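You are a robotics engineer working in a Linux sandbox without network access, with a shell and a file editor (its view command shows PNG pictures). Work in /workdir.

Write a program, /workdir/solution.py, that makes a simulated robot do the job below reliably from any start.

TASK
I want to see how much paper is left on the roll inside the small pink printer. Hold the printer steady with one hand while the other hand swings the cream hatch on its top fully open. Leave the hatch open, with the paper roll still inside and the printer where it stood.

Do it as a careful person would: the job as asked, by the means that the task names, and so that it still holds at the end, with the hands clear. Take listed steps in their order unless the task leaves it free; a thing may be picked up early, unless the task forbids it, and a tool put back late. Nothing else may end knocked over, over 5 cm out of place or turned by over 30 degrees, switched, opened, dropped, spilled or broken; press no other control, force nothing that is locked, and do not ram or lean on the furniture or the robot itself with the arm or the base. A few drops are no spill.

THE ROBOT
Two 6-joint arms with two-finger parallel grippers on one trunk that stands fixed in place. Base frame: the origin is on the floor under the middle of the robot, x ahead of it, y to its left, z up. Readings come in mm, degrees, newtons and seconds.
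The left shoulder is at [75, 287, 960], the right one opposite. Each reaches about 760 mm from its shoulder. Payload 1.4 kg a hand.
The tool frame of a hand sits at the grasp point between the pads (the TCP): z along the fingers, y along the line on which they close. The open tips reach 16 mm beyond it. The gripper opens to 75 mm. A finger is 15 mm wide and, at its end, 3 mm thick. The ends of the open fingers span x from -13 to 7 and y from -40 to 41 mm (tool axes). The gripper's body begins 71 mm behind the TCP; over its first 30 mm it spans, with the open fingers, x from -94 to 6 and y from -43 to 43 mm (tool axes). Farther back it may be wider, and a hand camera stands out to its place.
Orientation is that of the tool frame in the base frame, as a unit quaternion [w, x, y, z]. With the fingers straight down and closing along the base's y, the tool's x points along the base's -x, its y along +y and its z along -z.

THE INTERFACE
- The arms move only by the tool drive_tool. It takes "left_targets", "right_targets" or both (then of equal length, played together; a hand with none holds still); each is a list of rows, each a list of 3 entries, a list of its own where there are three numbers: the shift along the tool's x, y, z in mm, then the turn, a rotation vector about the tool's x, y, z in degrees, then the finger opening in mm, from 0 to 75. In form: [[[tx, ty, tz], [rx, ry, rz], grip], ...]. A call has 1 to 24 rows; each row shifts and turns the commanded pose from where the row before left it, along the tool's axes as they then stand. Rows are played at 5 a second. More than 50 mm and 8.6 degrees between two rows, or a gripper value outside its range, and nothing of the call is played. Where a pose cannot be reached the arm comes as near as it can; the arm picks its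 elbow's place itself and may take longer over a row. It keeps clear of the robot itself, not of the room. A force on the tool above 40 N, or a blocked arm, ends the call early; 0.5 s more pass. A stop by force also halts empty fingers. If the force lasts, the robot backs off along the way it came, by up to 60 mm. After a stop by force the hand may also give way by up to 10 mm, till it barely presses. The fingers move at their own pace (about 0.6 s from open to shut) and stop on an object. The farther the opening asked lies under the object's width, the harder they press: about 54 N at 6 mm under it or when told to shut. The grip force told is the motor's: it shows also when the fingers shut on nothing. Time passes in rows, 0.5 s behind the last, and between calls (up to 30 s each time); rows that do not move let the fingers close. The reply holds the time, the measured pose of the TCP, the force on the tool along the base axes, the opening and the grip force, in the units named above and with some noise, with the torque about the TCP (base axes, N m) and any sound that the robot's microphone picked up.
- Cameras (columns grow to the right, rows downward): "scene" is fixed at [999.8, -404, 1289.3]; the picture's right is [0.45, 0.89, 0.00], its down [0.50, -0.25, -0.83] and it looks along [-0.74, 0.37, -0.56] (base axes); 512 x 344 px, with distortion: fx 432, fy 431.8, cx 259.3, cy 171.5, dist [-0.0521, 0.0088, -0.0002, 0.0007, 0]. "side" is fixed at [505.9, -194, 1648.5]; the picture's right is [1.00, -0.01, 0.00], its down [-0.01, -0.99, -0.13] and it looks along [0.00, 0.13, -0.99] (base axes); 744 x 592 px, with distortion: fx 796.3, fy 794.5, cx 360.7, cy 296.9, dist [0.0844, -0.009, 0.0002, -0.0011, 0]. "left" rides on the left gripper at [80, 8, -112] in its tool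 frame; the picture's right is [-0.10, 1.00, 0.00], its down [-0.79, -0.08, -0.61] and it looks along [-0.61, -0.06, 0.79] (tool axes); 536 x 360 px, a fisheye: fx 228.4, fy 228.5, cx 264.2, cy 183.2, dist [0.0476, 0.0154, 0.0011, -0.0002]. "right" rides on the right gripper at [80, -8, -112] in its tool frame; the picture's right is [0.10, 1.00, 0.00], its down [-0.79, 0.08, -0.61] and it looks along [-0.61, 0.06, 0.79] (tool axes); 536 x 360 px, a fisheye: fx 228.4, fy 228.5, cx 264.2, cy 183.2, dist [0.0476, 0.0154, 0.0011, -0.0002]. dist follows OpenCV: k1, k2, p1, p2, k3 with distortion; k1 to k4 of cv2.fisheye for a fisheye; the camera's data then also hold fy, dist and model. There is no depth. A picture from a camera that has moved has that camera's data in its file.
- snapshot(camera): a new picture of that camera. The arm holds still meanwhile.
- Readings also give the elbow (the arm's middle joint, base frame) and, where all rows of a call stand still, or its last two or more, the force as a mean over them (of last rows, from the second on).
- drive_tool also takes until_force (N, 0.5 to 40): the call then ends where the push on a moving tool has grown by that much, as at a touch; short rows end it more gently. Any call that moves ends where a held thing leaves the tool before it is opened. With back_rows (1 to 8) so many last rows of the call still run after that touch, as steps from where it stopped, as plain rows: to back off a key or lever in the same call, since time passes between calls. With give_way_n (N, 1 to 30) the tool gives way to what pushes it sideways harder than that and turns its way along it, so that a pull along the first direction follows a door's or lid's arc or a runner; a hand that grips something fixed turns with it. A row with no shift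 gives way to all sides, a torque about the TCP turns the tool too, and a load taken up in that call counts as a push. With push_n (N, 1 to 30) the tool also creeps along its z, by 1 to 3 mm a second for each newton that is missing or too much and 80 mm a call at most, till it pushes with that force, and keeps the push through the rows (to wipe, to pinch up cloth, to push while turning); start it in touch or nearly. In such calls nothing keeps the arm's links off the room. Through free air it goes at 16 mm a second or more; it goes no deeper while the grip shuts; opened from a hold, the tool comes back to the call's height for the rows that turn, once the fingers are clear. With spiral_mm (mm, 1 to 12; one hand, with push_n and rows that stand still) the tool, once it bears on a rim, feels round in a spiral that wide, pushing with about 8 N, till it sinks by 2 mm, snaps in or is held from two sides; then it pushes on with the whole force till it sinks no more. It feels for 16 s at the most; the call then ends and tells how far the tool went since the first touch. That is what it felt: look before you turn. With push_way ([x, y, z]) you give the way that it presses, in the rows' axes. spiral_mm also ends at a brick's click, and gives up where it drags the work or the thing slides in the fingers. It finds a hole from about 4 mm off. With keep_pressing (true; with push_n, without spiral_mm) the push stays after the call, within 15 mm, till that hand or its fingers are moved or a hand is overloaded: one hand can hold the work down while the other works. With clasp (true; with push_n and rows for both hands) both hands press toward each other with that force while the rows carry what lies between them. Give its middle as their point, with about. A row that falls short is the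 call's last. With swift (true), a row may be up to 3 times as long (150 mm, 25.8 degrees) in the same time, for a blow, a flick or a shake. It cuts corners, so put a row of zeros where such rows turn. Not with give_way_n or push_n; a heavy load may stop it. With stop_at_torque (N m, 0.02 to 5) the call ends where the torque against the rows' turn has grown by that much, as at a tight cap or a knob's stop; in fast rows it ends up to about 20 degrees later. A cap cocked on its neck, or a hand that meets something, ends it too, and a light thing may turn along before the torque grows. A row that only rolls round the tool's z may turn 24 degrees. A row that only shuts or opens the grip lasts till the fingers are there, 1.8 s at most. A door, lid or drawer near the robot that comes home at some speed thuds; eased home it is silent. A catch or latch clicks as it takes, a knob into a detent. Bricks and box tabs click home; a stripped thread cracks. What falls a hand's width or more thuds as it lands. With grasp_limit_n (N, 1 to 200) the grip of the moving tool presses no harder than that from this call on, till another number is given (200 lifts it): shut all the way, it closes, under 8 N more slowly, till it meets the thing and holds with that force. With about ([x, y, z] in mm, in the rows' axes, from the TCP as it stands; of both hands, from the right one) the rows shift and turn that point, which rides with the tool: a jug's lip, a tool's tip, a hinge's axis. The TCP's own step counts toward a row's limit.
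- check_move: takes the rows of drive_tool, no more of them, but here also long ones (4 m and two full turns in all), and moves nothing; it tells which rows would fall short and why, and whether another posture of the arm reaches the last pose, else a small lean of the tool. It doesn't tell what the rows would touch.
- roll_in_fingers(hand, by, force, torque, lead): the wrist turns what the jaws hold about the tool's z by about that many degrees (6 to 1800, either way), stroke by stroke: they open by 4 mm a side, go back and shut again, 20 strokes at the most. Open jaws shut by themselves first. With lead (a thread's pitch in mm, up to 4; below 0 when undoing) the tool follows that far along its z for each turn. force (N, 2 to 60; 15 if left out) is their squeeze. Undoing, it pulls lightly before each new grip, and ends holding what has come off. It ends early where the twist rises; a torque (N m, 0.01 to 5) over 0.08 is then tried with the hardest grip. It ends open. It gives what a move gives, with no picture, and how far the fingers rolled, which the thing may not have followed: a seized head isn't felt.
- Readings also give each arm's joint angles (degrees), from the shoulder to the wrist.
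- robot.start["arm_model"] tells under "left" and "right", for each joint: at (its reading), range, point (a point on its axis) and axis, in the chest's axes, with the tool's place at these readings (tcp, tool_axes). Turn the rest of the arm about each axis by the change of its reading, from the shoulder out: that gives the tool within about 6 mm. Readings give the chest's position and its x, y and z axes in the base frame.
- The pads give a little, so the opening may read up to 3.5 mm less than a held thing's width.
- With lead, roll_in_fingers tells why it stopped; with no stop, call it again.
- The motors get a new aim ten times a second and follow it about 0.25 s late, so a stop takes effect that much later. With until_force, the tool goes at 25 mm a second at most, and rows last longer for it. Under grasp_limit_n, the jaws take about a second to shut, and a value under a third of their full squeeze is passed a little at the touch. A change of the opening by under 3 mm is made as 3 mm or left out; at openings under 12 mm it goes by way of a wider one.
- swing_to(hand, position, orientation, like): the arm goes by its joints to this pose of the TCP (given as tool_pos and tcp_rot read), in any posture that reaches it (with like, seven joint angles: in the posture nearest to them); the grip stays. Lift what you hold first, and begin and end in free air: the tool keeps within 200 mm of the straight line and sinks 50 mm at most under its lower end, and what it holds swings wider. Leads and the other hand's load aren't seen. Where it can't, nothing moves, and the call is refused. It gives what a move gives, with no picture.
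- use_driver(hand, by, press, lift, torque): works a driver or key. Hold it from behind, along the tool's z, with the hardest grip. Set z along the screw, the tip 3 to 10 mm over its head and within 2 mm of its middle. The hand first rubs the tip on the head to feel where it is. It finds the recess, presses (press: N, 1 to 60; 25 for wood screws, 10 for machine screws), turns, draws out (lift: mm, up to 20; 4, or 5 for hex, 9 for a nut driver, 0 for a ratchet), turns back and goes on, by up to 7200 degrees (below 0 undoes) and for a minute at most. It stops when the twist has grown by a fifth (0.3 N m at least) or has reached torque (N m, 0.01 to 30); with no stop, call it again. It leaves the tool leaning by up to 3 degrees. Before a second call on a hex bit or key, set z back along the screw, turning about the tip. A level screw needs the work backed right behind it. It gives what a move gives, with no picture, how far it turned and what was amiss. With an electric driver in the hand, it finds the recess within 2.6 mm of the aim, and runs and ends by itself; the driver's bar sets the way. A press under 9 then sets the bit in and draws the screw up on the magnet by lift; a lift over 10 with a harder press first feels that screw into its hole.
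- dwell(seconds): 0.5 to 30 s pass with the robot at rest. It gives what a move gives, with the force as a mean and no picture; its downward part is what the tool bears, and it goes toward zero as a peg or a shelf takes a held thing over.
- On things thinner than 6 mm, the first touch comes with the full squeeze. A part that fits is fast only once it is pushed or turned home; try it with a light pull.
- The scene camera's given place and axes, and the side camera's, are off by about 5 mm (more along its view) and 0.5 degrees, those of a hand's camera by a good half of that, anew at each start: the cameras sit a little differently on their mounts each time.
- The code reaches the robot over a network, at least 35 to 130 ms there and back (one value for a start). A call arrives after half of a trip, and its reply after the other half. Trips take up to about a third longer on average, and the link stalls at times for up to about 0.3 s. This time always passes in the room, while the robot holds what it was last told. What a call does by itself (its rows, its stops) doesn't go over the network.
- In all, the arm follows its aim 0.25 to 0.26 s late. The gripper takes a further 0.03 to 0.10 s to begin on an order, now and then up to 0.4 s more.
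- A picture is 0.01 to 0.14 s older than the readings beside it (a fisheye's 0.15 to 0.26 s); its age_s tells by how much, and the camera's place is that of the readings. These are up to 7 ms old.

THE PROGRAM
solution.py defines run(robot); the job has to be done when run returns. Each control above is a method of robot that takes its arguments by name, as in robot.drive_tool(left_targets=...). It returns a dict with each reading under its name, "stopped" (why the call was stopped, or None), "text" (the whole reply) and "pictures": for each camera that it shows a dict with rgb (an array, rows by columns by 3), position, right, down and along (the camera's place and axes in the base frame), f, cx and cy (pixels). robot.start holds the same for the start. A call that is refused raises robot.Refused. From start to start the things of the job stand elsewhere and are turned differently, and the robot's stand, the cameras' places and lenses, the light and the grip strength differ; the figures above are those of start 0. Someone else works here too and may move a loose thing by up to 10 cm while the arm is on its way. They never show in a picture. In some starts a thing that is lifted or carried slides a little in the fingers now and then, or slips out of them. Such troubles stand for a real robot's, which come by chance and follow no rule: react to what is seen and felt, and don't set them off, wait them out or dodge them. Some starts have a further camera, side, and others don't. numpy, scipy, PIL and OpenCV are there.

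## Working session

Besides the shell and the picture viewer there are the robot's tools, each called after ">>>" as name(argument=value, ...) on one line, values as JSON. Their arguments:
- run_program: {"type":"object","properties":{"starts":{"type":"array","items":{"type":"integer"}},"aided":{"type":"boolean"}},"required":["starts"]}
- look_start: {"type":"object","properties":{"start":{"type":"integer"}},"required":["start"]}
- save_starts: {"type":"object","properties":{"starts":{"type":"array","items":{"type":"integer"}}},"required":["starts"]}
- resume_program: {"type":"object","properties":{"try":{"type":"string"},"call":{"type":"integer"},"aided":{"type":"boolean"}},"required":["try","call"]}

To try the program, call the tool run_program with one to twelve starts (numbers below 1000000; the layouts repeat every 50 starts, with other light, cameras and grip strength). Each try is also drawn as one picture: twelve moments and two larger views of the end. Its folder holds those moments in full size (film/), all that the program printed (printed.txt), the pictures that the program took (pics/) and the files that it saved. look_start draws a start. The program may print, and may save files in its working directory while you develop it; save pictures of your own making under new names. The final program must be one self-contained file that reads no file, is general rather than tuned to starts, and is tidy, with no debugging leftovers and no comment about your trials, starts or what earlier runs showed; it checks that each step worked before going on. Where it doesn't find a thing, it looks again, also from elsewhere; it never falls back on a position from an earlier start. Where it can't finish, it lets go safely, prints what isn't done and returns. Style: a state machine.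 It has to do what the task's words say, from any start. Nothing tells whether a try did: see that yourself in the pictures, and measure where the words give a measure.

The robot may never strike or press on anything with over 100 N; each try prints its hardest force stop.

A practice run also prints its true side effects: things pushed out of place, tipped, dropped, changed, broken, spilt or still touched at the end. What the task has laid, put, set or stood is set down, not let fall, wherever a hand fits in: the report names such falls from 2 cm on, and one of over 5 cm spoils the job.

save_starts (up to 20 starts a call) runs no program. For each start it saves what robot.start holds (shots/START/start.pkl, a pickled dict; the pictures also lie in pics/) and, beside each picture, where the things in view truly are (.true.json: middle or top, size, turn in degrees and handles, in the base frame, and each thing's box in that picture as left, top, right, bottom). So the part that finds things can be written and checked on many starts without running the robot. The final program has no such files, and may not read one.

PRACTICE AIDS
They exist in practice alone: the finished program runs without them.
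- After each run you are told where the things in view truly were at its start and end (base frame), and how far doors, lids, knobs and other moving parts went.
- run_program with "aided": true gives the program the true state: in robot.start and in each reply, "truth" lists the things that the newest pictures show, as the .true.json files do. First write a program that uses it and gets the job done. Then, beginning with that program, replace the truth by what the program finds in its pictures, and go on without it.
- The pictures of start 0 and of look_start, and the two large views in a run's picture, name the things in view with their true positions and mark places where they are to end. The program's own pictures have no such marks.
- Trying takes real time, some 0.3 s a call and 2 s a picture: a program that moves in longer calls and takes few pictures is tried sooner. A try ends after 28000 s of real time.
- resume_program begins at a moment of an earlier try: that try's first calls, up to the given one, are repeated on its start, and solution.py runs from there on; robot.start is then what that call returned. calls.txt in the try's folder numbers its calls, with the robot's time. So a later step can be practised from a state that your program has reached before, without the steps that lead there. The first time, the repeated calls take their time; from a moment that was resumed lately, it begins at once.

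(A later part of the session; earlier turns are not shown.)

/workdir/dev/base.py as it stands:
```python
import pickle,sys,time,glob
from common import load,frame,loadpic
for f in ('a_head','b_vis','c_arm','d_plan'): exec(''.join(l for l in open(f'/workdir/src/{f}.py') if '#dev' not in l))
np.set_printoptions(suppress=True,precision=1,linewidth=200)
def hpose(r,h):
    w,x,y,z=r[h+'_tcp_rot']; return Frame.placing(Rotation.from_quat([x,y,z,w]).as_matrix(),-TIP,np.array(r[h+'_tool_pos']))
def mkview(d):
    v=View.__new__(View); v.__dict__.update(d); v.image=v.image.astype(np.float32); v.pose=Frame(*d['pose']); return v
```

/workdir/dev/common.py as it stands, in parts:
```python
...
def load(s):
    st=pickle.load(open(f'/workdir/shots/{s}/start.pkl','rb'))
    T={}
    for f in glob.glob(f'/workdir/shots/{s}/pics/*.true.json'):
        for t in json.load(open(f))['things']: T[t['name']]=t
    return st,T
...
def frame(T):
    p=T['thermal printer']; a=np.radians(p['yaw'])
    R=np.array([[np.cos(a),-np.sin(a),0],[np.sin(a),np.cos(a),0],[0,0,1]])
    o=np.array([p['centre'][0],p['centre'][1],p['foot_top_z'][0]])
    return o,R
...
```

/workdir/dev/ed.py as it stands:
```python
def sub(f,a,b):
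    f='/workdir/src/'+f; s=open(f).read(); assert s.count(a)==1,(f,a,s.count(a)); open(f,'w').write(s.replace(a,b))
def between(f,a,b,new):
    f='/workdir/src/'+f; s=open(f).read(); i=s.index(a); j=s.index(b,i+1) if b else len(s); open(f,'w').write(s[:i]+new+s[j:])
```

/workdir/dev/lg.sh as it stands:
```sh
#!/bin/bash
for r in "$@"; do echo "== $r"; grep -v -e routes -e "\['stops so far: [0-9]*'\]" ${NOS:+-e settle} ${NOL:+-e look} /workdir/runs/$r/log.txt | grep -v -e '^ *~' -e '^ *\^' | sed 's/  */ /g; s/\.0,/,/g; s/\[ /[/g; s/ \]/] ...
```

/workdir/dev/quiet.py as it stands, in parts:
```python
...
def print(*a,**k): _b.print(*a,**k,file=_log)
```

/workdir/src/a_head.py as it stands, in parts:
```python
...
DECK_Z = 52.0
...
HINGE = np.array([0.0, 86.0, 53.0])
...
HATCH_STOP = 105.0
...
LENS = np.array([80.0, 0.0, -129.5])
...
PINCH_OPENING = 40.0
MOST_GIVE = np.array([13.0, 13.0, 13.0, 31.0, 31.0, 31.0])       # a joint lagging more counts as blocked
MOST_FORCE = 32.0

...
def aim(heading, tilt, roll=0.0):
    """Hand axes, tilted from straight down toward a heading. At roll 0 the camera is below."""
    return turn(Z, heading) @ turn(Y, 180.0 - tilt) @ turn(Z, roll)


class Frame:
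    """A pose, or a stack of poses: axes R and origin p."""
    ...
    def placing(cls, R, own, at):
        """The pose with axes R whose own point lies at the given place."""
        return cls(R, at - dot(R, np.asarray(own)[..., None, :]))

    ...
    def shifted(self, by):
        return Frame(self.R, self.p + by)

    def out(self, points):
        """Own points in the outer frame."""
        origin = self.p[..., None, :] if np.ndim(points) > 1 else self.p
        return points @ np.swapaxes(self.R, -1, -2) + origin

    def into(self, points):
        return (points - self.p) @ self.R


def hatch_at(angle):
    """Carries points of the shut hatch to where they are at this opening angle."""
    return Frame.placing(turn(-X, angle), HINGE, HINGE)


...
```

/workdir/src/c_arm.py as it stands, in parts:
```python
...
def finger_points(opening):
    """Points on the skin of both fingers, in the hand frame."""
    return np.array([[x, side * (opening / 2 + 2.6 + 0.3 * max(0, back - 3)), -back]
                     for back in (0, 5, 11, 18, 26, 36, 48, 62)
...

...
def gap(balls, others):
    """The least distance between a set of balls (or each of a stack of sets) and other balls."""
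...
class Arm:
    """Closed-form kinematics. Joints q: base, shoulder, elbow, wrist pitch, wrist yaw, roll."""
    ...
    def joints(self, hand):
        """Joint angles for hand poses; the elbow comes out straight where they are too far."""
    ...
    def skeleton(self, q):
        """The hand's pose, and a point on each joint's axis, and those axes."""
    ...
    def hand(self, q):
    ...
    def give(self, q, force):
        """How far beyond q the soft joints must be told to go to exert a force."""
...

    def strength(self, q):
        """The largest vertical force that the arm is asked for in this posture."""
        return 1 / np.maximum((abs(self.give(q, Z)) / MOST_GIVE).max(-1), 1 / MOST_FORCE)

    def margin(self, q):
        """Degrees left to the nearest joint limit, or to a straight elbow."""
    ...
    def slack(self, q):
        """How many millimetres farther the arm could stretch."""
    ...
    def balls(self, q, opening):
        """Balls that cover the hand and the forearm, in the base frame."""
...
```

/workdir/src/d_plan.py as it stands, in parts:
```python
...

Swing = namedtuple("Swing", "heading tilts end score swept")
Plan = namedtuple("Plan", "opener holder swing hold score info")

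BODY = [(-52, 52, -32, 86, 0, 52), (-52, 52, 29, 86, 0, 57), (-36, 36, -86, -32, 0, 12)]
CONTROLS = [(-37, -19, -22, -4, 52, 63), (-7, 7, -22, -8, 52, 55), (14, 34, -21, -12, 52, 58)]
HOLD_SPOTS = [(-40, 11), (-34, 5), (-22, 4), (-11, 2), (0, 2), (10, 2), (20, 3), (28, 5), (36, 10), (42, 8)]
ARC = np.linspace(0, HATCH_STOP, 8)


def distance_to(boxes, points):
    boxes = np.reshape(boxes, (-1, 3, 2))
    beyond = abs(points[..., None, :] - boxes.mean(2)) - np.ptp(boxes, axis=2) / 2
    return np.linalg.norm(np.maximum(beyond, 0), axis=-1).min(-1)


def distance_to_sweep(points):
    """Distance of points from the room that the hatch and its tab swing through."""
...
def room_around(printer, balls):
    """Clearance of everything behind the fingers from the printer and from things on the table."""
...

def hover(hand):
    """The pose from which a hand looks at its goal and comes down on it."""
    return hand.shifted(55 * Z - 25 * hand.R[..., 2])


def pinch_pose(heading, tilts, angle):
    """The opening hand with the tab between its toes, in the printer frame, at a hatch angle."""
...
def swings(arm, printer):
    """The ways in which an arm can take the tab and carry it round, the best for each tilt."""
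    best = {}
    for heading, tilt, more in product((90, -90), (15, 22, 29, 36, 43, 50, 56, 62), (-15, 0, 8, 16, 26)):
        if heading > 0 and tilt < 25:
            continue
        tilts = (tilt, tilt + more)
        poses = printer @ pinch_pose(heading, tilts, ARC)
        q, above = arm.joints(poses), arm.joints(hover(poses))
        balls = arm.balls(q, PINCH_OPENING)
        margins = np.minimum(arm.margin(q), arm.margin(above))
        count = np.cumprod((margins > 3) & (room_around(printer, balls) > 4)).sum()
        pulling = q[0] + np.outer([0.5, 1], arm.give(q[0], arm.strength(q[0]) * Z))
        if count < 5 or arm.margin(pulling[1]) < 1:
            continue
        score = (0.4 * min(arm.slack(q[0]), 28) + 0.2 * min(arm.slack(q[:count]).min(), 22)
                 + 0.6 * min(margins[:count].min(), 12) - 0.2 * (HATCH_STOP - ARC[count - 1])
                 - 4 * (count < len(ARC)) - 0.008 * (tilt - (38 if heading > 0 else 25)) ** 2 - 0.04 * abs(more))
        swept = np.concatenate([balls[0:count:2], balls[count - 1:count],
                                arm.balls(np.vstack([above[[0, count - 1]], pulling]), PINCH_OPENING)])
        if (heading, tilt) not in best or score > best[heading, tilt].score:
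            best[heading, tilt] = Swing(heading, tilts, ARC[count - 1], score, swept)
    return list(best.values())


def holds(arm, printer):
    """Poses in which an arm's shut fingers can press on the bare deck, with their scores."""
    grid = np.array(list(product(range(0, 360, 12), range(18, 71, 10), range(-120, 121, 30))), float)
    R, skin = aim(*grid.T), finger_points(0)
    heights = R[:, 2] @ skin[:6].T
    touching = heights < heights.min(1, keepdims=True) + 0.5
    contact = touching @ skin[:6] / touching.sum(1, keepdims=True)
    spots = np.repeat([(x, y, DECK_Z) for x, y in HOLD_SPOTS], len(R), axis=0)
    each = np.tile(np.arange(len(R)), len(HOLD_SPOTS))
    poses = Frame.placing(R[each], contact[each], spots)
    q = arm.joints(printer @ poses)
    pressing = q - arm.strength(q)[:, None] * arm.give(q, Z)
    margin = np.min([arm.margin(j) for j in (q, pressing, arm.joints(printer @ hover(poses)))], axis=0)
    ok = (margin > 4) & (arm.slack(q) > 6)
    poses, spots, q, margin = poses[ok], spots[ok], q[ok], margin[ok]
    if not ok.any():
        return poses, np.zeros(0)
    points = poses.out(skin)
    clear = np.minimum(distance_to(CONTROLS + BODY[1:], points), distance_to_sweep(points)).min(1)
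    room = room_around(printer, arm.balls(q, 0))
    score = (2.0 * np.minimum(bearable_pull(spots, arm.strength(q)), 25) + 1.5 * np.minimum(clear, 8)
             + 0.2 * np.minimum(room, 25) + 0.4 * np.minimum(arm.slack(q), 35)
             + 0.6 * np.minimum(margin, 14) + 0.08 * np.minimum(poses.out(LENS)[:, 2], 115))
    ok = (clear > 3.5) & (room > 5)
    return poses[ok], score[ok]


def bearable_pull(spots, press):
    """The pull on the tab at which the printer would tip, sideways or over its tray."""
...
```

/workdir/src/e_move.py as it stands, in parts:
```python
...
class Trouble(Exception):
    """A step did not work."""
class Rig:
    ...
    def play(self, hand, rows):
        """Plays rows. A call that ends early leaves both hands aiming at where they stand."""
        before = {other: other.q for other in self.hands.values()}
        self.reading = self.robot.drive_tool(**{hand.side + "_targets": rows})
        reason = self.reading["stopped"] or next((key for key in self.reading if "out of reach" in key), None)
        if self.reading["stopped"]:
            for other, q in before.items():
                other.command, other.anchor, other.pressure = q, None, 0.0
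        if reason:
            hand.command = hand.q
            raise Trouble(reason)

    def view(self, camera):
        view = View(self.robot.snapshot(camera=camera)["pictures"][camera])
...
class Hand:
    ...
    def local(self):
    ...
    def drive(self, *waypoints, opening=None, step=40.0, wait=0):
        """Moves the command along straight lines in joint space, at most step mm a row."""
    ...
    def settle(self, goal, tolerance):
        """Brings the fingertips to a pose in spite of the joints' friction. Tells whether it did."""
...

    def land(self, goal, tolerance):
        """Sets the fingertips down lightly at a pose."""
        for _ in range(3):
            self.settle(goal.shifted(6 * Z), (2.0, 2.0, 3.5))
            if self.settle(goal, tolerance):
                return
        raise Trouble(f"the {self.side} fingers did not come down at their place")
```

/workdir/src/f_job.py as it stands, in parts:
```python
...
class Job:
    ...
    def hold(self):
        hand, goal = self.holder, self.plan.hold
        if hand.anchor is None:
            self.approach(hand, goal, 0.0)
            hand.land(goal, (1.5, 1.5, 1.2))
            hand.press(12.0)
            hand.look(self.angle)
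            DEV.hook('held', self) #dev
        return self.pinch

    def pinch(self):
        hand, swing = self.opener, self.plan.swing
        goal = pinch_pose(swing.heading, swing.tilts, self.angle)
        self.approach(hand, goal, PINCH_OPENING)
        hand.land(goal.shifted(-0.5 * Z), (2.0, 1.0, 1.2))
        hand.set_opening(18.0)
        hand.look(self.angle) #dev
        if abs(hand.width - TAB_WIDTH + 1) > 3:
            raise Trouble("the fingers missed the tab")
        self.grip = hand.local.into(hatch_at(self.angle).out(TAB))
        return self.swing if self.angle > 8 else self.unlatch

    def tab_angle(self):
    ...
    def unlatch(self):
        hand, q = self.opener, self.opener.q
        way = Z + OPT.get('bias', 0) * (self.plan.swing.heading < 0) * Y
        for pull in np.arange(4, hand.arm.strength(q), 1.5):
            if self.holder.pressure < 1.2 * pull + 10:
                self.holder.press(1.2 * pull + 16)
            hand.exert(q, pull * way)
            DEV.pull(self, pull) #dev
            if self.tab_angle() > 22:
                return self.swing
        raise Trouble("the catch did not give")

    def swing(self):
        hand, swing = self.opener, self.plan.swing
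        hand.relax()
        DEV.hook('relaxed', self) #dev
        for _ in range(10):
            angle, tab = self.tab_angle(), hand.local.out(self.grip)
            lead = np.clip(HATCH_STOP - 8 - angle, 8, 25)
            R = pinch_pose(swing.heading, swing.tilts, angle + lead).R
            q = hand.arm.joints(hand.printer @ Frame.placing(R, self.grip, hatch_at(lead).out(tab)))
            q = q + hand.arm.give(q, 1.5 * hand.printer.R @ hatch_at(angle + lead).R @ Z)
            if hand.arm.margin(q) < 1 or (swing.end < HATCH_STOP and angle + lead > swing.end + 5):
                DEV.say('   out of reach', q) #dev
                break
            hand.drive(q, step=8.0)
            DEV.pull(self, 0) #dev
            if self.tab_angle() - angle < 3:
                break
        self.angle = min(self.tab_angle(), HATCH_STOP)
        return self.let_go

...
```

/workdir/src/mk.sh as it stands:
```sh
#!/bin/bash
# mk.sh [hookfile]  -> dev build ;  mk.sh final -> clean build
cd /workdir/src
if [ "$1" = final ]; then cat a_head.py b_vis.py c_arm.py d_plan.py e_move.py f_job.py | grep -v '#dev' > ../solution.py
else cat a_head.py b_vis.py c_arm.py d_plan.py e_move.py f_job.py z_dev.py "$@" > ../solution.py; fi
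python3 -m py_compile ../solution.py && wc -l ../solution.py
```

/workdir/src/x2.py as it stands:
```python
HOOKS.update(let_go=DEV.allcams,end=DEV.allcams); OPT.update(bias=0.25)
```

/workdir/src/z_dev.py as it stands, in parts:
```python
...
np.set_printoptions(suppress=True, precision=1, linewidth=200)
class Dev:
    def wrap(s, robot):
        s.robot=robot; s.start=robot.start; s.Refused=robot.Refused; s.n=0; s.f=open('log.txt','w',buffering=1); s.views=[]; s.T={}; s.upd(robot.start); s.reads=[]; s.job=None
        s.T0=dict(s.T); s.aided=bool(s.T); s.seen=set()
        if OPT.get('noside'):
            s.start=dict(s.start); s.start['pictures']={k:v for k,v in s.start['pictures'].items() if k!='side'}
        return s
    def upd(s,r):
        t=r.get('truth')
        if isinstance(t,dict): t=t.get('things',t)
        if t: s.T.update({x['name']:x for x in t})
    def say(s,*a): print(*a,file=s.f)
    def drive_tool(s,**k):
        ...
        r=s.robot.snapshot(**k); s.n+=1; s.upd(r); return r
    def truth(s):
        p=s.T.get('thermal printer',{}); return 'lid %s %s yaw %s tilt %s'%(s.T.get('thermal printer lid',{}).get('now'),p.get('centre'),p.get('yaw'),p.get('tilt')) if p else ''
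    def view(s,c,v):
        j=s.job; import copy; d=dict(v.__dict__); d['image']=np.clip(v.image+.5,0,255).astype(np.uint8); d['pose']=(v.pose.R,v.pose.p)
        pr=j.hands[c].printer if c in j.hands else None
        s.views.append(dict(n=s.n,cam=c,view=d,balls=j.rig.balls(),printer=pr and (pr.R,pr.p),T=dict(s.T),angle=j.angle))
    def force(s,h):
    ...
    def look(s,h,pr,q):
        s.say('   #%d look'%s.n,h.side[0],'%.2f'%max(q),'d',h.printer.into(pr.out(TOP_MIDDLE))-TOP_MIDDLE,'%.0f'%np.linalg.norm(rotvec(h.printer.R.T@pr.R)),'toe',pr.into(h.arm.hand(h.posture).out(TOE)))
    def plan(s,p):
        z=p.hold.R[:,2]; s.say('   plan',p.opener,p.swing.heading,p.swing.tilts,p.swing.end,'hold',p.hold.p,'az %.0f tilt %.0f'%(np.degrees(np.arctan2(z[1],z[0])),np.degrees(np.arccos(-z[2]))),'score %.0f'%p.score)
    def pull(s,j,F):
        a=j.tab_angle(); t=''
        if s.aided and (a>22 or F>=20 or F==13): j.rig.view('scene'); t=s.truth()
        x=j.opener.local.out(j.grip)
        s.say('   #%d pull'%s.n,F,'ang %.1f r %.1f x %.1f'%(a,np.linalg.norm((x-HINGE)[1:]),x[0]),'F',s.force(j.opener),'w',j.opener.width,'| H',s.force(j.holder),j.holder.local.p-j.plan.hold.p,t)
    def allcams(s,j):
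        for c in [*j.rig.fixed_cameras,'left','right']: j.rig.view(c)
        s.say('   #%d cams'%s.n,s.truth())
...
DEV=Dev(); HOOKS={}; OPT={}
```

>>> run_program(starts=[3,11,7], aided=true)

```text
start 3: the program ran to its end; ended at 47 s after 39 calls; force stops 0; side effects: none; picture: runs/012_start3/film.png
truly, at the start (base frame, mm): thermal printer middle [609.0, 58.0, 778.0], turned 105.0 degrees; thermal printer lid middle [554.0, 43.0, 805.0], turned to -0.0 degrees (shut 0.0, open 105.0); thermal printer power switch middle [621.0, 81.0, 805.0], slid to 0.0 (shut 0.0, open 10.0); print key middle [624.0, 62.0, 802.0], slid to -0.0 (shut 0.0, open 2.0); thermal printer design dial middle [629.0, 34.0, 807.0], turned to -0.0 degrees (shut -45.0, open 45.0)
truly, at the end (base frame, mm): thermal printer middle [609.0, 58.0, 778.0], turned 105.0 degrees; thermal printer lid middle [554.0, 43.0, 805.0], turned to -0.0 degrees (shut 0.0, open 105.0); thermal printer power switch middle [621.0, 81.0, 805.0], slid to 0.0 (shut 0.0, open 10.0); print key middle [624.0, 62.0, 802.0], slid to -0.0 (shut 0.0, open 2.0); thermal printer design dial middle [629.0, 34.0, 807.0], turned to 0.0 degrees (shut -45.0, open 45.0); purple-ink brush pen middle [778.0, 142.0, 761.0], turned -1.0 degrees; purple pen cap middle [751.0, -12.0, 755.0], turned 32.0 degrees; magenta gel pen cap middle [858.0, 103.0, 885.0], turned 67.0 degrees; black fineliner cap middle [869.0, 79.0, 879.0], turned 64.0 degrees; october page middle [805.0, 229.0, 757.0], turned to -0.0 degrees (shut 0.0, open 178.0); pink highlighter cap middle [875.0, 135.0, 866.0], turned 77.0 degrees; blank page middle [805.0, 229.0, 756.0], turned to -0.0 degrees (shut 0.0, open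 178.0); bullet journal middle [805.0, 230.0, 753.0], turned -90.0 degrees; magenta gel pen middle [868.0, 104.0, 827.0], turned 67.0 degrees; striped planet sticker middle [721.0, 329.0, 766.0], turned -90.0 degrees; pencil middle [760.0, -100.0, 754.0], turned -12.0 degrees
truly, parts that move: thermal printer lid turns from 0 (shut) to 105 (open) degrees: -0 at the start, -0 to -0 on the way, -0 at the end; thermal printer power switch slides from 0 (shut) to 10 (open) mm: 0 at the start, 0 to 0 on the way, 0 at the end; print key slides from 0 (shut) to 2 (open) mm: -0 at the start, -0 to -0 on the way, -0 at the end; thermal printer design dial turns from -45 (shut) to 45 (open) degrees: -0 at the start, -0 to -0 on the way, 0 at the end; october page turns from 0 (shut) to 178 (open) degrees: -0 at the start, -0 to -0 on the way, -0 at the end; blank page turns from 0 (shut) to 178 (open) degrees: -0 at the start, -0 to -0 on the way, -0 at the end

start 11: the program ran to its end; ended at 33 s after 24 calls; force stops 0; side effects: none; picture: runs/012_start11/film.png
truly, at the start (base frame, mm): thermal printer middle [500.0, -41.0, 778.0], turned -32.0 degrees; thermal printer lid middle [530.0, 7.0, 805.0], turned to -0.0 degrees (shut 0.0, open 105.0); thermal printer design dial middle [470.0, -37.0, 807.0], turned to -0.0 degrees (shut -45.0, open 45.0); print key middle [492.0, -54.0, 802.0], slid to -0.0 (shut 0.0, open 2.0); thermal printer power switch middle [507.0, -65.0, 805.0], slid to 0.0 (shut 0.0, open 10.0)
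truly, at the end (base frame, mm): thermal printer middle [500.0, -41.0, 778.0], turned -32.0 degrees; thermal printer lid middle [530.0, 7.0, 805.0], turned to -0.0 degrees (shut 0.0, open 105.0); thermal printer design dial middle [470.0, -37.0, 807.0], turned to 0.0 degrees (shut -45.0, open 45.0); print key middle [492.0, -54.0, 802.0], slid to -0.0 (shut 0.0, open 2.0); thermal printer power switch middle [507.0, -65.0, 805.0], slid to 0.0 (shut 0.0, open 10.0); purple pen cap middle [751.0, -12.0, 755.0], turned 32.0 degrees; pencil middle [760.0, -100.0, 754.0], turned -12.0 degrees; purple-ink brush pen middle [778.0, 142.0, 761.0], turned -1.0 degrees; magenta gel pen middle [868.0, 104.0, 827.0], turned 67.0 degrees; october page middle [805.0, 229.0, 757.0], turned to -0.0 degrees (shut 0.0, open 178.0); blank page middle [805.0, 229.0, 756.0], turned to -0.0 degrees (shut 0.0, open 178.0); bullet journal middle [805.0, 230.0, 753.0], turned -90.0 degrees; pink highlighter cap middle [875.0, 135.0, 866.0], turned 77.0 degrees
truly, parts that move: thermal printer lid turns from 0 (shut) to 105 (open) degrees: -0 at the start, -0 to -0 on the way, -0 at the end; thermal printer design dial turns from -45 (shut) to 45 (open) degrees: -0 at the start, -0 to -0 on the way, 0 at the end; print key slides from 0 (shut) to 2 (open) mm: -0 at the start, -0 to -0 on the way, -0 at the end; thermal printer power switch slides from 0 (shut) to 10 (open) mm: 0 at the start, 0 to 0 on the way, 0 at the end; october page turns from 0 (shut) to 178 (open) degrees: -0 at the start, -0 to -0 on the way, -0 at the end; blank page turns from 0 (shut) to 178 (open) degrees: -0 at the start, -0 to -0 on the way, -0 at the end

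start 7: the program ran to its end; ended at 41 s after 34 calls; force stops 0; side effects: none; picture: runs/012_start7/film.png
truly, at the start (base frame, mm): thermal printer middle [492.0, -3.0, 778.0], turned 143.0 degrees; thermal printer lid middle [458.0, -48.0, 805.0], turned to -0.0 degrees (shut 0.0, open 105.0); thermal printer power switch middle [487.0, 22.0, 805.0], slid to 0.0 (shut 0.0, open 10.0); print key middle [501.0, 9.0, 802.0], slid to -0.0 (shut 0.0, open 2.0); thermal printer design dial middle [522.0, -9.0, 807.0], turned to -0.0 degrees (shut -45.0, open 45.0)
truly, at the end (base frame, mm): thermal printer middle [492.0, -3.0, 778.0], turned 143.0 degrees; thermal printer lid middle [457.0, -48.0, 805.0], turned to -0.0 degrees (shut 0.0, open 105.0); thermal printer power switch middle [487.0, 22.0, 805.0], slid to 0.0 (shut 0.0, open 10.0); print key middle [501.0, 9.0, 802.0], slid to -0.0 (shut 0.0, open 2.0); thermal printer design dial middle [522.0, -9.0, 807.0], turned to -0.0 degrees (shut -45.0, open 45.0); purple pen cap middle [701.0, 38.0, 755.0], turned 32.0 degrees; pencil middle [710.0, -50.0, 754.0], turned -12.0 degrees; purple-ink brush pen middle [728.0, 192.0, 761.0], turned -1.0 degrees; magenta gel pen cap middle [808.0, 153.0, 885.0], turned 67.0 degrees; magenta gel pen middle [818.0, 154.0, 827.0], turned 67.0 degrees; black fineliner middle [826.0, 136.0, 824.0], turned 64.0 degrees; pink highlighter cap middle [825.0, 185.0, 866.0], turned 77.0 degrees; blue fineliner middle [844.0, 127.0, 824.0], turned 82.0 degrees; october page middle [755.0, 279.0, 757.0], turned to -0.0 degrees (shut 0.0, open 178.0); blank page middle [755.0, 279.0, 756.0], turned to -0.0 degrees (shut 0.0, open 178.0); pink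 highlighter middle [830.0, 177.0, 818.0], turned 77.0 degrees
truly, parts that move: thermal printer lid turns from 0 (shut) to 105 (open) degrees: -0 at the start, -0 to -0 on the way, -0 at the end; thermal printer power switch slides from 0 (shut) to 10 (open) mm: 0 at the start, 0 to 0 on the way, 0 at the end; print key slides from 0 (shut) to 2 (open) mm: -0 at the start, -0 to -0 on the way, -0 at the end; thermal printer design dial turns from -45 (shut) to 45 (open) degrees: -0 at the start, -0 to -0 on the way, -0 at the end; october page turns from 0 (shut) to 178 (open) degrees: -0 at the start, -0 to -0 on the way, -0 at the end; blank page turns from 0 (shut) to 178 (open) degrees: -0 at the start, -0 to -0 on the way, -0 at the end; tracker page turns from 0 (shut) to 124 (open) degrees: -0.3 at the start, -0.3 to -0.3 on the way, -0.3 at the end; tracker page fold turns from 0 (shut) to 60 (open) degrees: 0 at the start, 0 to 0 on the way, 0 at the end
```

```bash
cd /workdir; NOS=1 NOL=1 dev/lg.sh $(cd runs; ls -d 012_*) | grep -e == -e blocked -e 'last ok' -e bias -e swung -e Error
```

```text
== 012_start11
 !! #15 ["left joints allow a turn about the tool's z of: [20, -210.0]", 'stopped in row 2 (left hand): the arm was blocked (hand on something outside); the commanded pose is now the measured one']
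blocked 22.0 [-0.2 7.3 4.9 26. -3.1 -4.3] mm 208 deg 38.8 [0.5, 0.7, 17.6] after-before [0.2 -0.1 0.5 -3.4 0.4 0.8]
last ok 21.0 [-0.1 6.9 4.6 25. -3. -4.2] mm 198 deg 37.1 [-0.4, -0.4, 17.8]
bias [-0.2 0.3 -0.2 -0. 0.3 -0.2] [0.2 0.7 0.5 0.4 0.4 0.1]
swung [0.1 -0.4 -0.4 0.3 0.4 -0.] clock: 28.6
bias after swing [0.1 -0.5 -0.1 0.6 -0.2 0.] [0.2 0.8 0.5 0.1 0.2 0.2]
 raise ValueError
ValueError
== 012_start3
last ok 37.0 [1. 12.8 6.4 8.3 26.8 7.4] mm 229 deg 35.6 [-5, -1.8, 31.8]
bias [0.1 0.4 -1.1 0.5 -0.1 0.1] [0.3 0.5 0.9 0.9 0.2 0.6]
swung [0.2 -0.1 -0.6 0.7 0.2 0.6] clock: 42.4
bias after swing [0.1 0.3 -1.3 0.6 -0.1 0.1] [0.3 0.2 0.3 0.3 0.2 0.3]
 raise ValueError
ValueError
== 012_start7
 !! #25 ["left joints allow a turn about the tool's z of: [160, -80.0]", 'stopped in row 2 (left hand): the arm was blocked (hand on something outside); the commanded pose is now the measured one']
blocked 31.0 [0.6 8.9 6.4 22.6 13.2 6.1] mm 205 deg 38.1 [4.8, -2.9, 22.9] after-before [0.1 -1.1 0.7 -4.2 -1.8 -0.9]
last ok 30.0 [0.6 8.6 6.3 21.7 12.8 5.9] mm 198 deg 36.7 [3.1, -2.9, 24.2]
bias [0.2 0.6 -0.6 -0.1 -0.3 -0.] [0.2 0.5 0.6 0.2 0.1 0.1]
swung [0.3 0.1 -0.8 0.1 -0. 0.1] clock: 36.8
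bias after swing [-0.3 -0.2 -0.1 0.1 0.1 -0.2] [0.2 0.6 0.9 0.5 0.5 0.3]
 raise ValueError
ValueError
```

```bash
cd /workdir/dev; cat > t.py <<'E'
from ed import *
sub('a_head.py',"""MOST_GIVE = np.array([13.0, 13.0, 13.0, 31.0, 31.0, 31.0])       # a joint lagging more counts as blocked
""","""MOST_LAG = 36.5                                 # a hand turned farther from its aim counts as blocked
""")
sub('c_arm.py',"""        return 1 / np.maximum((abs(self.give(q, Z)) / MOST_GIVE).max(-1), 1 / MOST_FORCE)
""","""        lag = np.linalg.norm((self.give(q, way)[..., None] * self.skeleton(q)[2]).sum(-2), axis=-1)
        return np.minimum(MOST_LAG / lag, MOST_FORCE)
""")
sub('c_arm.py',"""    def strength(self, q):
        \"\"\"The largest vertical force""","""    def strength(self, q, way=Z):
        \"\"\"The largest force""")
E
python3 t.py; cat > t.py <<'E'
from base import *
st,_=load(0); arms={h:Arm(st,h) for h in ('left','right')}
rng=np.random.default_rng(0); skin=finger_points(0)
def ev(arm,pr,sw,v):
    R=aim(*v[:,2:].T); hh=R[:,2]@skin[:6].T; t=hh<hh.min(1,keepdims=True)+.5; c=t@skin[:6]/t.sum(1,keepdims=True)
    sp=np.c_[v[:,:2],np.full(len(v),52.)]; poses=Frame.placing(R,c,sp); q=arm.joints(pr@poses); H=arm.strength(q)
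    m=np.min([arm.margin(j) for j in (q,q-H[:,None]*arm.give(q,Z),arm.joints(pr@hover(poses)))],0)
    P=poses.out(skin); dial=np.hypot(np.maximum(np.hypot(P[...,0]+28,P[...,1]+13)-9.3,0),np.maximum(P[...,2]-63,0))
    clear=np.minimum(np.minimum(distance_to(CONTROLS[1:]+BODY[1:],P),dial),distance_to_sweep(P)).min(1); b=arm.balls(q,0); room=room_around(pr,b)
    g=gap(b*[1,1,1,1.2],sw.swept*[1,1,1,1.2]); disp=(v[:,0]>-33)&(v[:,0]<17)&(v[:,1]>6)
    pen=np.maximum(5-m,0)+np.maximum(12-arm.slack(q),0)+np.maximum(5-clear,0)+np.maximum(8-room,0)+np.maximum(4-g,0)+5*disp+np.maximum(v[:,3]-75,0)
    return bearable_pull(sp,H)-3*pen,H
for s in (0,9,11,14,15,19,1,32):
    o,P=frame(load(s)[1]); pr=Frame(P,o)
    for op,ho in (('right','left'),('left','right')):
        for sw in swings(arms[op],pr):
            if sw.tilts[0] in (43,56,22): continue
            v=rng.uniform([-42,-5,-180,15,-120],[42,20,180,75,120],(500,5)); f,H=ev(arms[ho],pr,sw,v)
            for it in range(14):
                i=np.argsort(-f)[:8]; v=np.vstack([v[i],np.repeat(v[i],10,0)+rng.normal(size=(80,5))*np.array([6,4,20,8,25])*.85**it]); f,H=ev(arms[ho],pr,sw,v)
            i=f.argmax()
            if f[i]>10: print(s,op[0],sw[0],sw[1],int(sw[2]),'%.0f'%sw.score,v[i].round(),'cap %.1f H %.0f'%(f[i],H[i]))
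E
time python3 t.py
```

```text
0 r 90 (36, 52) 105 22 [-14.   1.  28.  73. -89.] cap 11.2 H 31
0 r 90 (50, 58) 105 21 [-29.   5.  33.  67. -80.] cap 18.5 H 28
0 r 90 (62, 62) 105 18 [-33.   2.  30.  74. -84.] cap 17.7 H 31
0 l 90 (50, 76) 90 11 [ 22.  -0. 165.  74.  86.] cap 21.8 H 29
0 l 90 (62, 70) 105 14 [ 33.  -0. 172.  74.  88.] cap 17.8 H 32
9 r 90 (50, 76) 90 9 [-33.  11.  15.  67.  96.] cap 15.4 H 23
9 r 90 (62, 70) 105 15 [-34.  12.  18.  70.  98.] cap 15.4 H 23
11 r 90 (29, 37) 105 22 [-25.   5.  33.  62. -82.] cap 17.0 H 19
11 r 90 (36, 44) 105 22 [-33.  16.   1.  71.  72.] cap 14.9 H 20
11 r 90 (50, 50) 105 22 [-29.   4.  31.  59. -84.] cap 15.9 H 19
11 r 90 (62, 62) 105 18 [-31.   5.  40.  74. -82.] cap 15.1 H 19
14 r 90 (29, 45) 105 22 [-26.   5.  27.  73. -84.] cap 17.0 H 20
14 r 90 (36, 44) 105 22 [-33.  17.  13.  70.  90.] cap 16.8 H 29
14 r 90 (50, 50) 105 22 [-34.  11.  19.  72.  95.] cap 17.1 H 32
14 r 90 (62, 62) 105 18 [-33.  11.  17.  75.  95.] cap 17.5 H 31
15 r 90 (50, 76) 90 13 [-30.   3.  14.  72. -73.] cap 16.5 H 22
15 r 90 (62, 70) 105 15 [-34.   6.  12.  69. -87.] cap 15.3 H 23
15 l 90 (50, 66) 105 17 [ 30.   3. 129.  72.  68.] cap 18.3 H 28
15 l 90 (62, 70) 105 18 [-37.  -0.  45.  74. -76.] cap 15.1 H 30
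19 r 90 (29, 29) 105 22 [-26.   4.  25.  56. -84.] cap 17.0 H 20
19 r 90 (36, 36) 105 23 [-34.  11. -33.  60.  52.] cap 15.5 H 24
19 r 90 (50, 50) 105 22 [-34.  12. -30.  64.  58.] cap 15.1 H 22
19 r 90 (62, 62) 105 18 [-33.  15. -27.  74.  71.] cap 14.9 H 20
19 l 90 (62, 70) 105 8 [ 31.  -3. 138.  74.  84.] cap 18.9 H 32
1 l 90 (62, 78) 90 10 [  32.    8. -204.   71.  -96.] cap 17.7 H 30
32 l 90 (29, 37) 105 22 [ 20.   9. 156.  72. -51.] cap 23.0 H 29
32 l 90 (36, 36) 105 23 [  23.    7. -189.   72.  -54.] cap 19.6 H 24
32 l 90 (50, 50) 105 22 [ 30.   8. 154.  73. -95.] cap 19.4 H 32
32 l 90 (62, 62) 105 18 [ 31.   8. 142.  73.  81.] cap 15.6 H 21
real	0m11.132s
user	0m10.566s
sys	0m0.598s
```

```bash
cd /workdir/dev; cat > t.py <<'E'
from ed import *
between('d_plan.py','Swing = namedtuple','def distance_to(','''Swing = namedtuple("Swing", "heading tilts end score swept")
Plan = namedtuple("Plan", "opener holder swing hold score")

BODY = [(-52, 52, -32, 86, 0, 52), (-52, 52, 29, 86, 0, 57), (-36, 36, -86, -32, 0, 12)]
CONTROLS = [(-37, -19, -18, -8, 52, 63), (-33, -23, -22, -4, 52, 63),       # dial
            (-7, 7, -22, -8, 52, 55), (14, 34, -21, -12, 52, 58)]           # key, switch
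DISPLAY = (-31, 15, 8, 20, 52, 53)
ARC = np.linspace(0, HATCH_STOP, 8)
PADDING = np.array([1, 1, 1, 1.2])


''')
sub('d_plan.py',"""def hover(hand):""","""def shortfall(*pairs):
    \"\"\"By how much values lie under their least allowed values, in sum.\"\"\"
    return sum(np.maximum(least - value, 0) for value, least in pairs)


def optimise(rate, low, high):
    \"\"\"A narrowing random search for the numbers that rate best. Gives them and their score.\"\"\"
    random, span = np.random.default_rng(0), np.subtract(high, low)
    values = random.uniform(low, high, (800, len(span)))
    for spread in 0.1 * 0.85 ** np.arange(16):
        best = values[np.argsort(-rate(values))[:10]]
        near = np.repeat(best, 9, axis=0) + random.normal(0, spread * span, (90, len(span)))
        values = np.clip(np.vstack([best, near]), low, high)
    scores = rate(values)
    return values[scores.argmax()], scores.max()


def hover(hand):""")
sub('d_plan.py',"- 4 * (count < len(ARC)) - 0.008 * (tilt - (38 if heading > 0 else 25)) ** 2 - 0.04 * abs(more))",
 "- 4 * (count < len(ARC)) - 0.012 * (tilt - (35 if heading > 0 else 28)) ** 2 - 0.04 * abs(more))")
between('d_plan.py','def holds',None,'''def hold_pose(values):
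    """The shut fingertips standing on the deck, from x, y, heading, tilt and roll."""
    x, y, *angles = values.T
    R, ends = aim(*angles), finger_points(0)[:6]
    weights = np.exp(-2 * R[..., 2, :] @ ends.T)
    lowest = weights @ ends / weights.sum(-1, keepdims=True)
    return Frame.placing(R, lowest, np.stack([x, y, DECK_Z + 0 * x], -1))


def bearable_pull(x, y, press):
    """The pull on the tab at which the printer, pressed down at x, y, tips sideways or forward."""
    return np.minimum(10 + press * (48 - abs(x)) / 62, 2.7 + press * (82 + y) / 108)


def best_hold(arm, printer, swept):
    """Where and how an arm best presses on the bare deck, clear of the other hand's way."""
    def rate(values):
        poses = hold_pose(values)
        q = arm.joints(printer @ poses)
        press, balls, skin = arm.strength(q), arm.balls(q, 0), poses.out(finger_points(0))
        margin = np.min([arm.margin(j) for j in (q, q - press[:, None] * arm.give(q, Z),
                                                 arm.joints(printer @ hover(poses)))], axis=0)
        clear = np.minimum(distance_to(CONTROLS + BODY[1:], skin), distance_to_sweep(skin)).min(1)
        room, slack = room_around(printer, balls), arm.slack(q)
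        apart = gap(balls * PADDING, swept * PADDING)
        faults = shortfall((margin, 4), (slack, 6), (clear, 4), (room, 5), (apart, 1),
                           (distance_to(DISPLAY, skin).min(1), 1))
        DEV.parts = dict(cap=bearable_pull(*values.T[:2], press), H=press, clear=clear, room=room, slack=slack, margin=margin, apart=apart, lens=poses.out(LENS)[:, 2], faults=faults); DEV.rate = rate #dev
        return (2.5 * np.minimum(bearable_pull(*values.T[:2], press), 22) + 2.0 * np.minimum(clear, 8)
                + 0.2 * np.minimum(room, 25) + 0.4 * np.minimum(slack, 35) + 0.6 * np.minimum(margin, 14)
                + 0.12 * np.minimum(poses.out(LENS)[:, 2], 115) - 0.06 * (15 - np.clip(apart, 0, 15)) ** 2
                - 10 * faults - 100 * (faults > 0))

    toward = -printer.into(arm.base)
    heading = np.degrees(np.arctan2(toward[1], toward[0]))
    values, score = optimise(rate, [-42, -2, heading - 110, 15, -125], [42, 18, heading + 110, 70, 125])
    DEV.rate(values[None]); DEV.best[score] = str(values.round()) + ' '.join(' %s %.0f' % (k, v[0]) for k, v in DEV.parts.items()) #dev
    return hold_pose(values), score


def make_plan(arms, printers):
    """Shares out the two roles so that both arms reach and keep clear of each other."""
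    plans = []
    for opener, holder in (("left", "right"), ("right", "left")):
        for swing in sorted(swings(arms[opener], printers[opener]), key=lambda s: -s.score)[:7]:
            hold, score = best_hold(arms[holder], printers[holder], swing.swept)
            if score > 20:
                plans.append(Plan(opener, holder, swing, hold, score + swing.score))
                DEV.best[plans[-1].score] = DEV.best[score] #dev
    return max(plans, key=lambda plan: plan.score, default=None)


''')
sub('z_dev.py',"class Dev:\n","class Dev:\n    best={}\n")
between('z_dev.py',"    def plan(","    def pull(","""    def plan(s,p): s.say('   plan',p.opener,*p.swing[:3],s.best[p.score])
""")
E
python3 t.py; cat > tplan.py <<'E'
import sys,time
from common import load,frame
for f in ('a_head','c_arm','d_plan','z_dev'): exec(open(f'/workdir/src/{f}.py').read())
np.set_printoptions(precision=0)
st,_=load(0); arms={h:Arm(st,h) for h in ('left','right')}
for s in list(map(int,sys.argv[1:])) or range(35):
    o,P=frame(load(s)[1]); pr=Frame(P,o); t=time.time(); p=make_plan(arms,dict(left=pr,right=pr)); t=time.time()-t
    if p is None: print(s,None); continue
    q0=arms[p.opener].joints(pr@pinch_pose(p.swing.heading,p.swing.tilts,np.array([0,p.swing.end])))
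    print(' '.join(' '.join(map(str,(s,p.opener[0],p.swing[0],*p.swing[1],int(p.swing[2]),'sl',int(arms[p.opener].slack(q0).min()),DEV.best[p.score],'%.0fs'%t))).replace('.','').replace('faults 0','').split()))
E
python3 tplan.py
```

```text
0 r 90 36 52 105 sl 26 [-34 10 42 64 -83] cap 16 H 26 clear 8 room 27 slack 36 margin 35 apart 8 lens 102 4s
1 l 90 62 78 90 sl 20 [ 35 9 -196 65 -95] cap 16 H 27 clear 8 room 24 slack 195 margin 45 apart 5 lens 115 1s
2 r 90 36 62 105 sl 38 [ 26 3 145 64 80] cap 21 H 32 clear 8 room 25 slack 36 margin 31 apart 6 lens 100 5s
3 r -90 43 43 105 sl 31 [ 25 11 -176 55 -61] cap 22 H 32 clear 8 room 31 slack 41 margin 38 apart 4 lens 100 4s
4 l -90 56 56 105 sl 22 [-0 7 61 48 73] cap 29 H 32 clear 6 room 24 slack 36 margin 34 apart 12 lens 124 2s
5 r -90 36 36 105 sl 31 [ 25 10 -195 55 -63] cap 22 H 31 clear 7 room 27 slack 56 margin 43 apart 4 lens 101 4s
6 r -90 50 50 105 sl 137 [ 16 7 147 47 -59] cap 22 H 24 clear 7 room 27 slack 140 margin 67 apart 8 lens 114 5s
7 r -90 43 43 105 sl 160 [ 17 9 -195 56 -58] cap 22 H 24 clear 8 room 24 slack 196 margin 52 apart 5 lens 95 4s
8 l 90 36 62 105 sl 42 [ 25 8 -161 63 -87] cap 22 H 32 clear 8 room 25 slack 163 margin 34 apart 4 lens 110 6s
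9 r 90 62 70 105 sl 8 [-40 11 12 64 95] cap 13 H 22 clear 8 room 26 slack 259 margin 31 apart 9 lens 119 2s
10 l 90 36 36 105 sl 50 [ 30 1 155 58 85] cap 16 H 19 clear 8 room 31 slack 258 margin 17 apart 9 lens 116 3s
11 r 90 36 44 105 sl 48 [-38 5 26 56 -79] cap 13 H 20 clear 8 room 39 slack 222 margin 14 apart 11 lens 116 3s
12 r -90 36 36 105 sl 71 [ 25 10 -189 61 -60] cap 22 H 32 clear 8 room 26 slack 137 margin 36 apart 4 lens 85 7s
13 r -90 43 43 105 sl 101 [ 16 8 -202 55 -55] cap 22 H 23 clear 8 room 24 slack 37 margin 38 apart 6 lens 93 4s
14 r 90 36 44 105 sl 28 [-38 8 2 64 95] cap 14 H 25 clear 8 room 26 slack 264 margin 31 apart 10 lens 116 3s
15 r 90 50 76 90 sl 26 [-35 8 31 58 -84] cap 14 H 20 clear 8 room 34 slack 195 margin 38 apart 7 lens 116 3s
16 r -90 56 56 105 sl 34 [ 24 9 -159 58 -84] cap 22 H 32 clear 8 room 25 slack 102 margin 39 apart 6 lens 116 6s
17 l 90 36 44 105 sl 22 [ 35 10 -209 64 -98] cap 16 H 29 clear 8 room 19 slack 76 margin 38 apart 8 lens 122 3s
18 l 90 43 59 105 sl 28 [ 30 1 161 59 86] cap 16 H 21 clear 8 room 31 slack 78 margin 46 apart 7 lens 116 3s
19 r 90 36 36 105 sl 83 [-36 7 30 58 -83] cap 14 H 19 clear 8 room 35 slack 205 margin 35 apart 9 lens 114 4s
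20 r -90 50 50 105 sl 38 [ 25 10 -156 70 -82] cap 22 H 32 clear 8 room 23 slack 44 margin 20 apart 4 lens 89 6s
21 r 90 43 59 105 sl 36 [ 28 4 137 66 80] cap 20 H 32 clear 8 room 22 slack 36 margin 29 apart 6 lens 96 5s
22 l -90 29 29 105 sl 100 [-37 7 41 54 -77] cap 14 H 20 clear 8 room 35 slack 239 margin 14 apart 10 lens 116 4s
23 l 90 29 45 105 sl 56 [ 25 9 -163 62 -85] cap 22 H 32 clear 8 room 27 slack 127 margin 37 apart 5 lens 108 6s
24 l 90 36 36 105 sl 23 [ 24 3 158 63 86] cap 22 H 32 clear 7 room 25 slack 129 margin 36 apart 6 lens 108 6s
25 l 90 29 45 105 sl 23 [ 28 1 -204 60 83] cap 16 H 19 clear 8 room 29 slack 236 margin 14 apart 8 lens 111 3s
26 l 90 43 69 105 sl 23 [ 24 2 163 63 88] cap 22 H 31 clear 7 room 26 slack 145 margin 38 apart 4 lens 111 5s
27 r 90 29 29 105 sl 81 [-38 8 1 65 95] cap 14 H 27 clear 8 room 25 slack 99 margin 42 apart 11 lens 115 4s
28 l -90 29 29 105 sl 107 [-39 8 2 63 95] cap 14 H 29 clear 8 room 27 slack 193 margin 44 apart 11 lens 119 7s
29 r -90 36 36 105 sl 118 [ 25 9 -153 57 -81] cap 22 H 32 clear 8 room 25 slack 140 margin 42 apart 5 lens 114 7s
30 r -90 43 43 105 sl 40 [ 25 1 155 55 79] cap 17 H 18 clear 8 room 30 slack 58 margin 35 apart 7 lens 118 3s
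31 r -90 36 36 105 sl 51 [ 21 7 161 50 125] cap 22 H 28 clear 8 room 26 slack 187 margin 29 apart 4 lens 175 7s
32 l 90 36 36 105 sl 46 [ 34 10 -208 64 -100] cap 17 H 32 clear 8 room 19 slack 238 margin 38 apart 7 lens 125 3s
33 l -90 43 43 105 sl 29 [-37 14 -11 59 85] cap 14 H 21 clear 8 room 38 slack 209 margin 42 apart 10 lens 115 2s
34 l -90 29 29 105 sl 92 [-35 8 44 53 -74] cap 14 H 20 clear 8 room 33 slack 212 margin 15 apart 8 lens 116 4s
```

```bash
cd /workdir/dev; cat > t.py <<'E'
from ed import *
between('e_move.py',"        before = {other","    def view(",'''        before = {other: other.q for other in self.hands.values()}
        self.reading = self.robot.drive_tool(**{hand.side + "_targets": rows})
        reason = self.reading["stopped"] or next((key for key in self.reading if "out of reach" in key), None)
        if reason:
            if hand.anchor is None:
                before[hand] = hand.q
            for other in self.hands.values() if self.reading["stopped"] else [hand]:
                other.command, other.anchor, other.pressure = before[other], None, 0.0
            raise Trouble(reason)

''')
between('e_move.py',"    def land(",None,'''    def land(self, goal, tolerance, angle):
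        """Sets the fingertips down lightly at a pose, and checks that with the camera."""
        for _ in range(4):
            self.settle(goal.shifted(6 * Z), (2.0, 2.0, 3.0))
            self.look(angle)
            if self.settle(goal, tolerance):
                self.look(angle)
                if (abs(self.local.p - goal.p) < np.add(tolerance, 0.8)).all():
                    return
        raise Trouble(f"the {self.side} fingers did not come down at their place")


''')
sub('f_job.py',"hand.land(goal, (1.5, 1.5, 1.2))","hand.land(goal, (1.5, 1.5, 1.2), self.angle)")
sub('f_job.py',"hand.land(goal.shifted(-0.5 * Z), (2.0, 1.0, 1.2))","""outward = hatch_at(self.angle).R @ -Y * np.sin(np.radians(self.angle))
        hand.land(goal.shifted(2.5 * outward - 0.5 * Z), (2.0, 1.0, 1.2), self.angle)""")
sub('f_job.py',"        hand.look(self.angle) #dev\n","")
sub('f_job.py',"hand.arm.strength(q), 1.5","hand.arm.strength(q, hand.printer.R @ way), 1.5")
sub('f_job.py',"if self.tab_angle() > 22:","if self.tab_angle() > 18:")
between('f_job.py',"        for _ in range(10):\n            angle, tab","        self.angle = min(self.tab_angle()",'''        push = 3.0
        while push < 9:
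            angle, tab = self.tab_angle(), hand.local.out(self.grip)
            lead = np.clip(HATCH_STOP - 8 - angle, 6, 25)
            R = pinch_pose(swing.heading, swing.tilts, angle + lead).R
            q = hand.arm.joints(hand.printer @ Frame.placing(R, self.grip, hatch_at(lead).out(tab)))
            q = q + hand.arm.give(q, push * hand.printer.R @ hatch_at(angle + lead).R @ Z)
            if hand.arm.margin(q) < 1 or (swing.end < HATCH_STOP and angle + lead > swing.end + 5):
                DEV.say('   out of reach', q) #dev
                break
            hand.drive(q, step=8.0)
            DEV.pull(self, -push) #dev
            if self.tab_angle() - angle < 3:
                push += 2.5
''')
between('z_dev.py',"    def pull(","    def allcams(","""    def pull(s,j,F):
        a=j.tab_angle(); t=''
        if 0<F<12 and a<8: return
        if s.aided: j.rig.view('scene'); t=s.truth()
        x=j.opener.local.out(j.grip)
        s.say('   #%d pull'%s.n,F,'ang %.1f r %.1f x %.1f'%(a,np.linalg.norm((x-HINGE)[1:]),x[0]),'F',s.force(j.opener).round(),'w',j.opener.width,'| H',s.force(j.holder).round(),t)
""")
between('z_dev.py',"    def truth(","    def view(","""    def truth(s):
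        p=s.T.get('thermal printer',{}); p0=s.T0.get('thermal printer'); return 'lid %s d %s %d %d'%(s.T.get('thermal printer lid',{}).get('now'),np.subtract(p['centre'],p0['centre']).astype(int),p['yaw']-p0['yaw'],p['tilt']) if p else ''
""")
E
python3 t.py; cd ../src; ./mk.sh x2.py
```

```text
1051 ../solution.py
```

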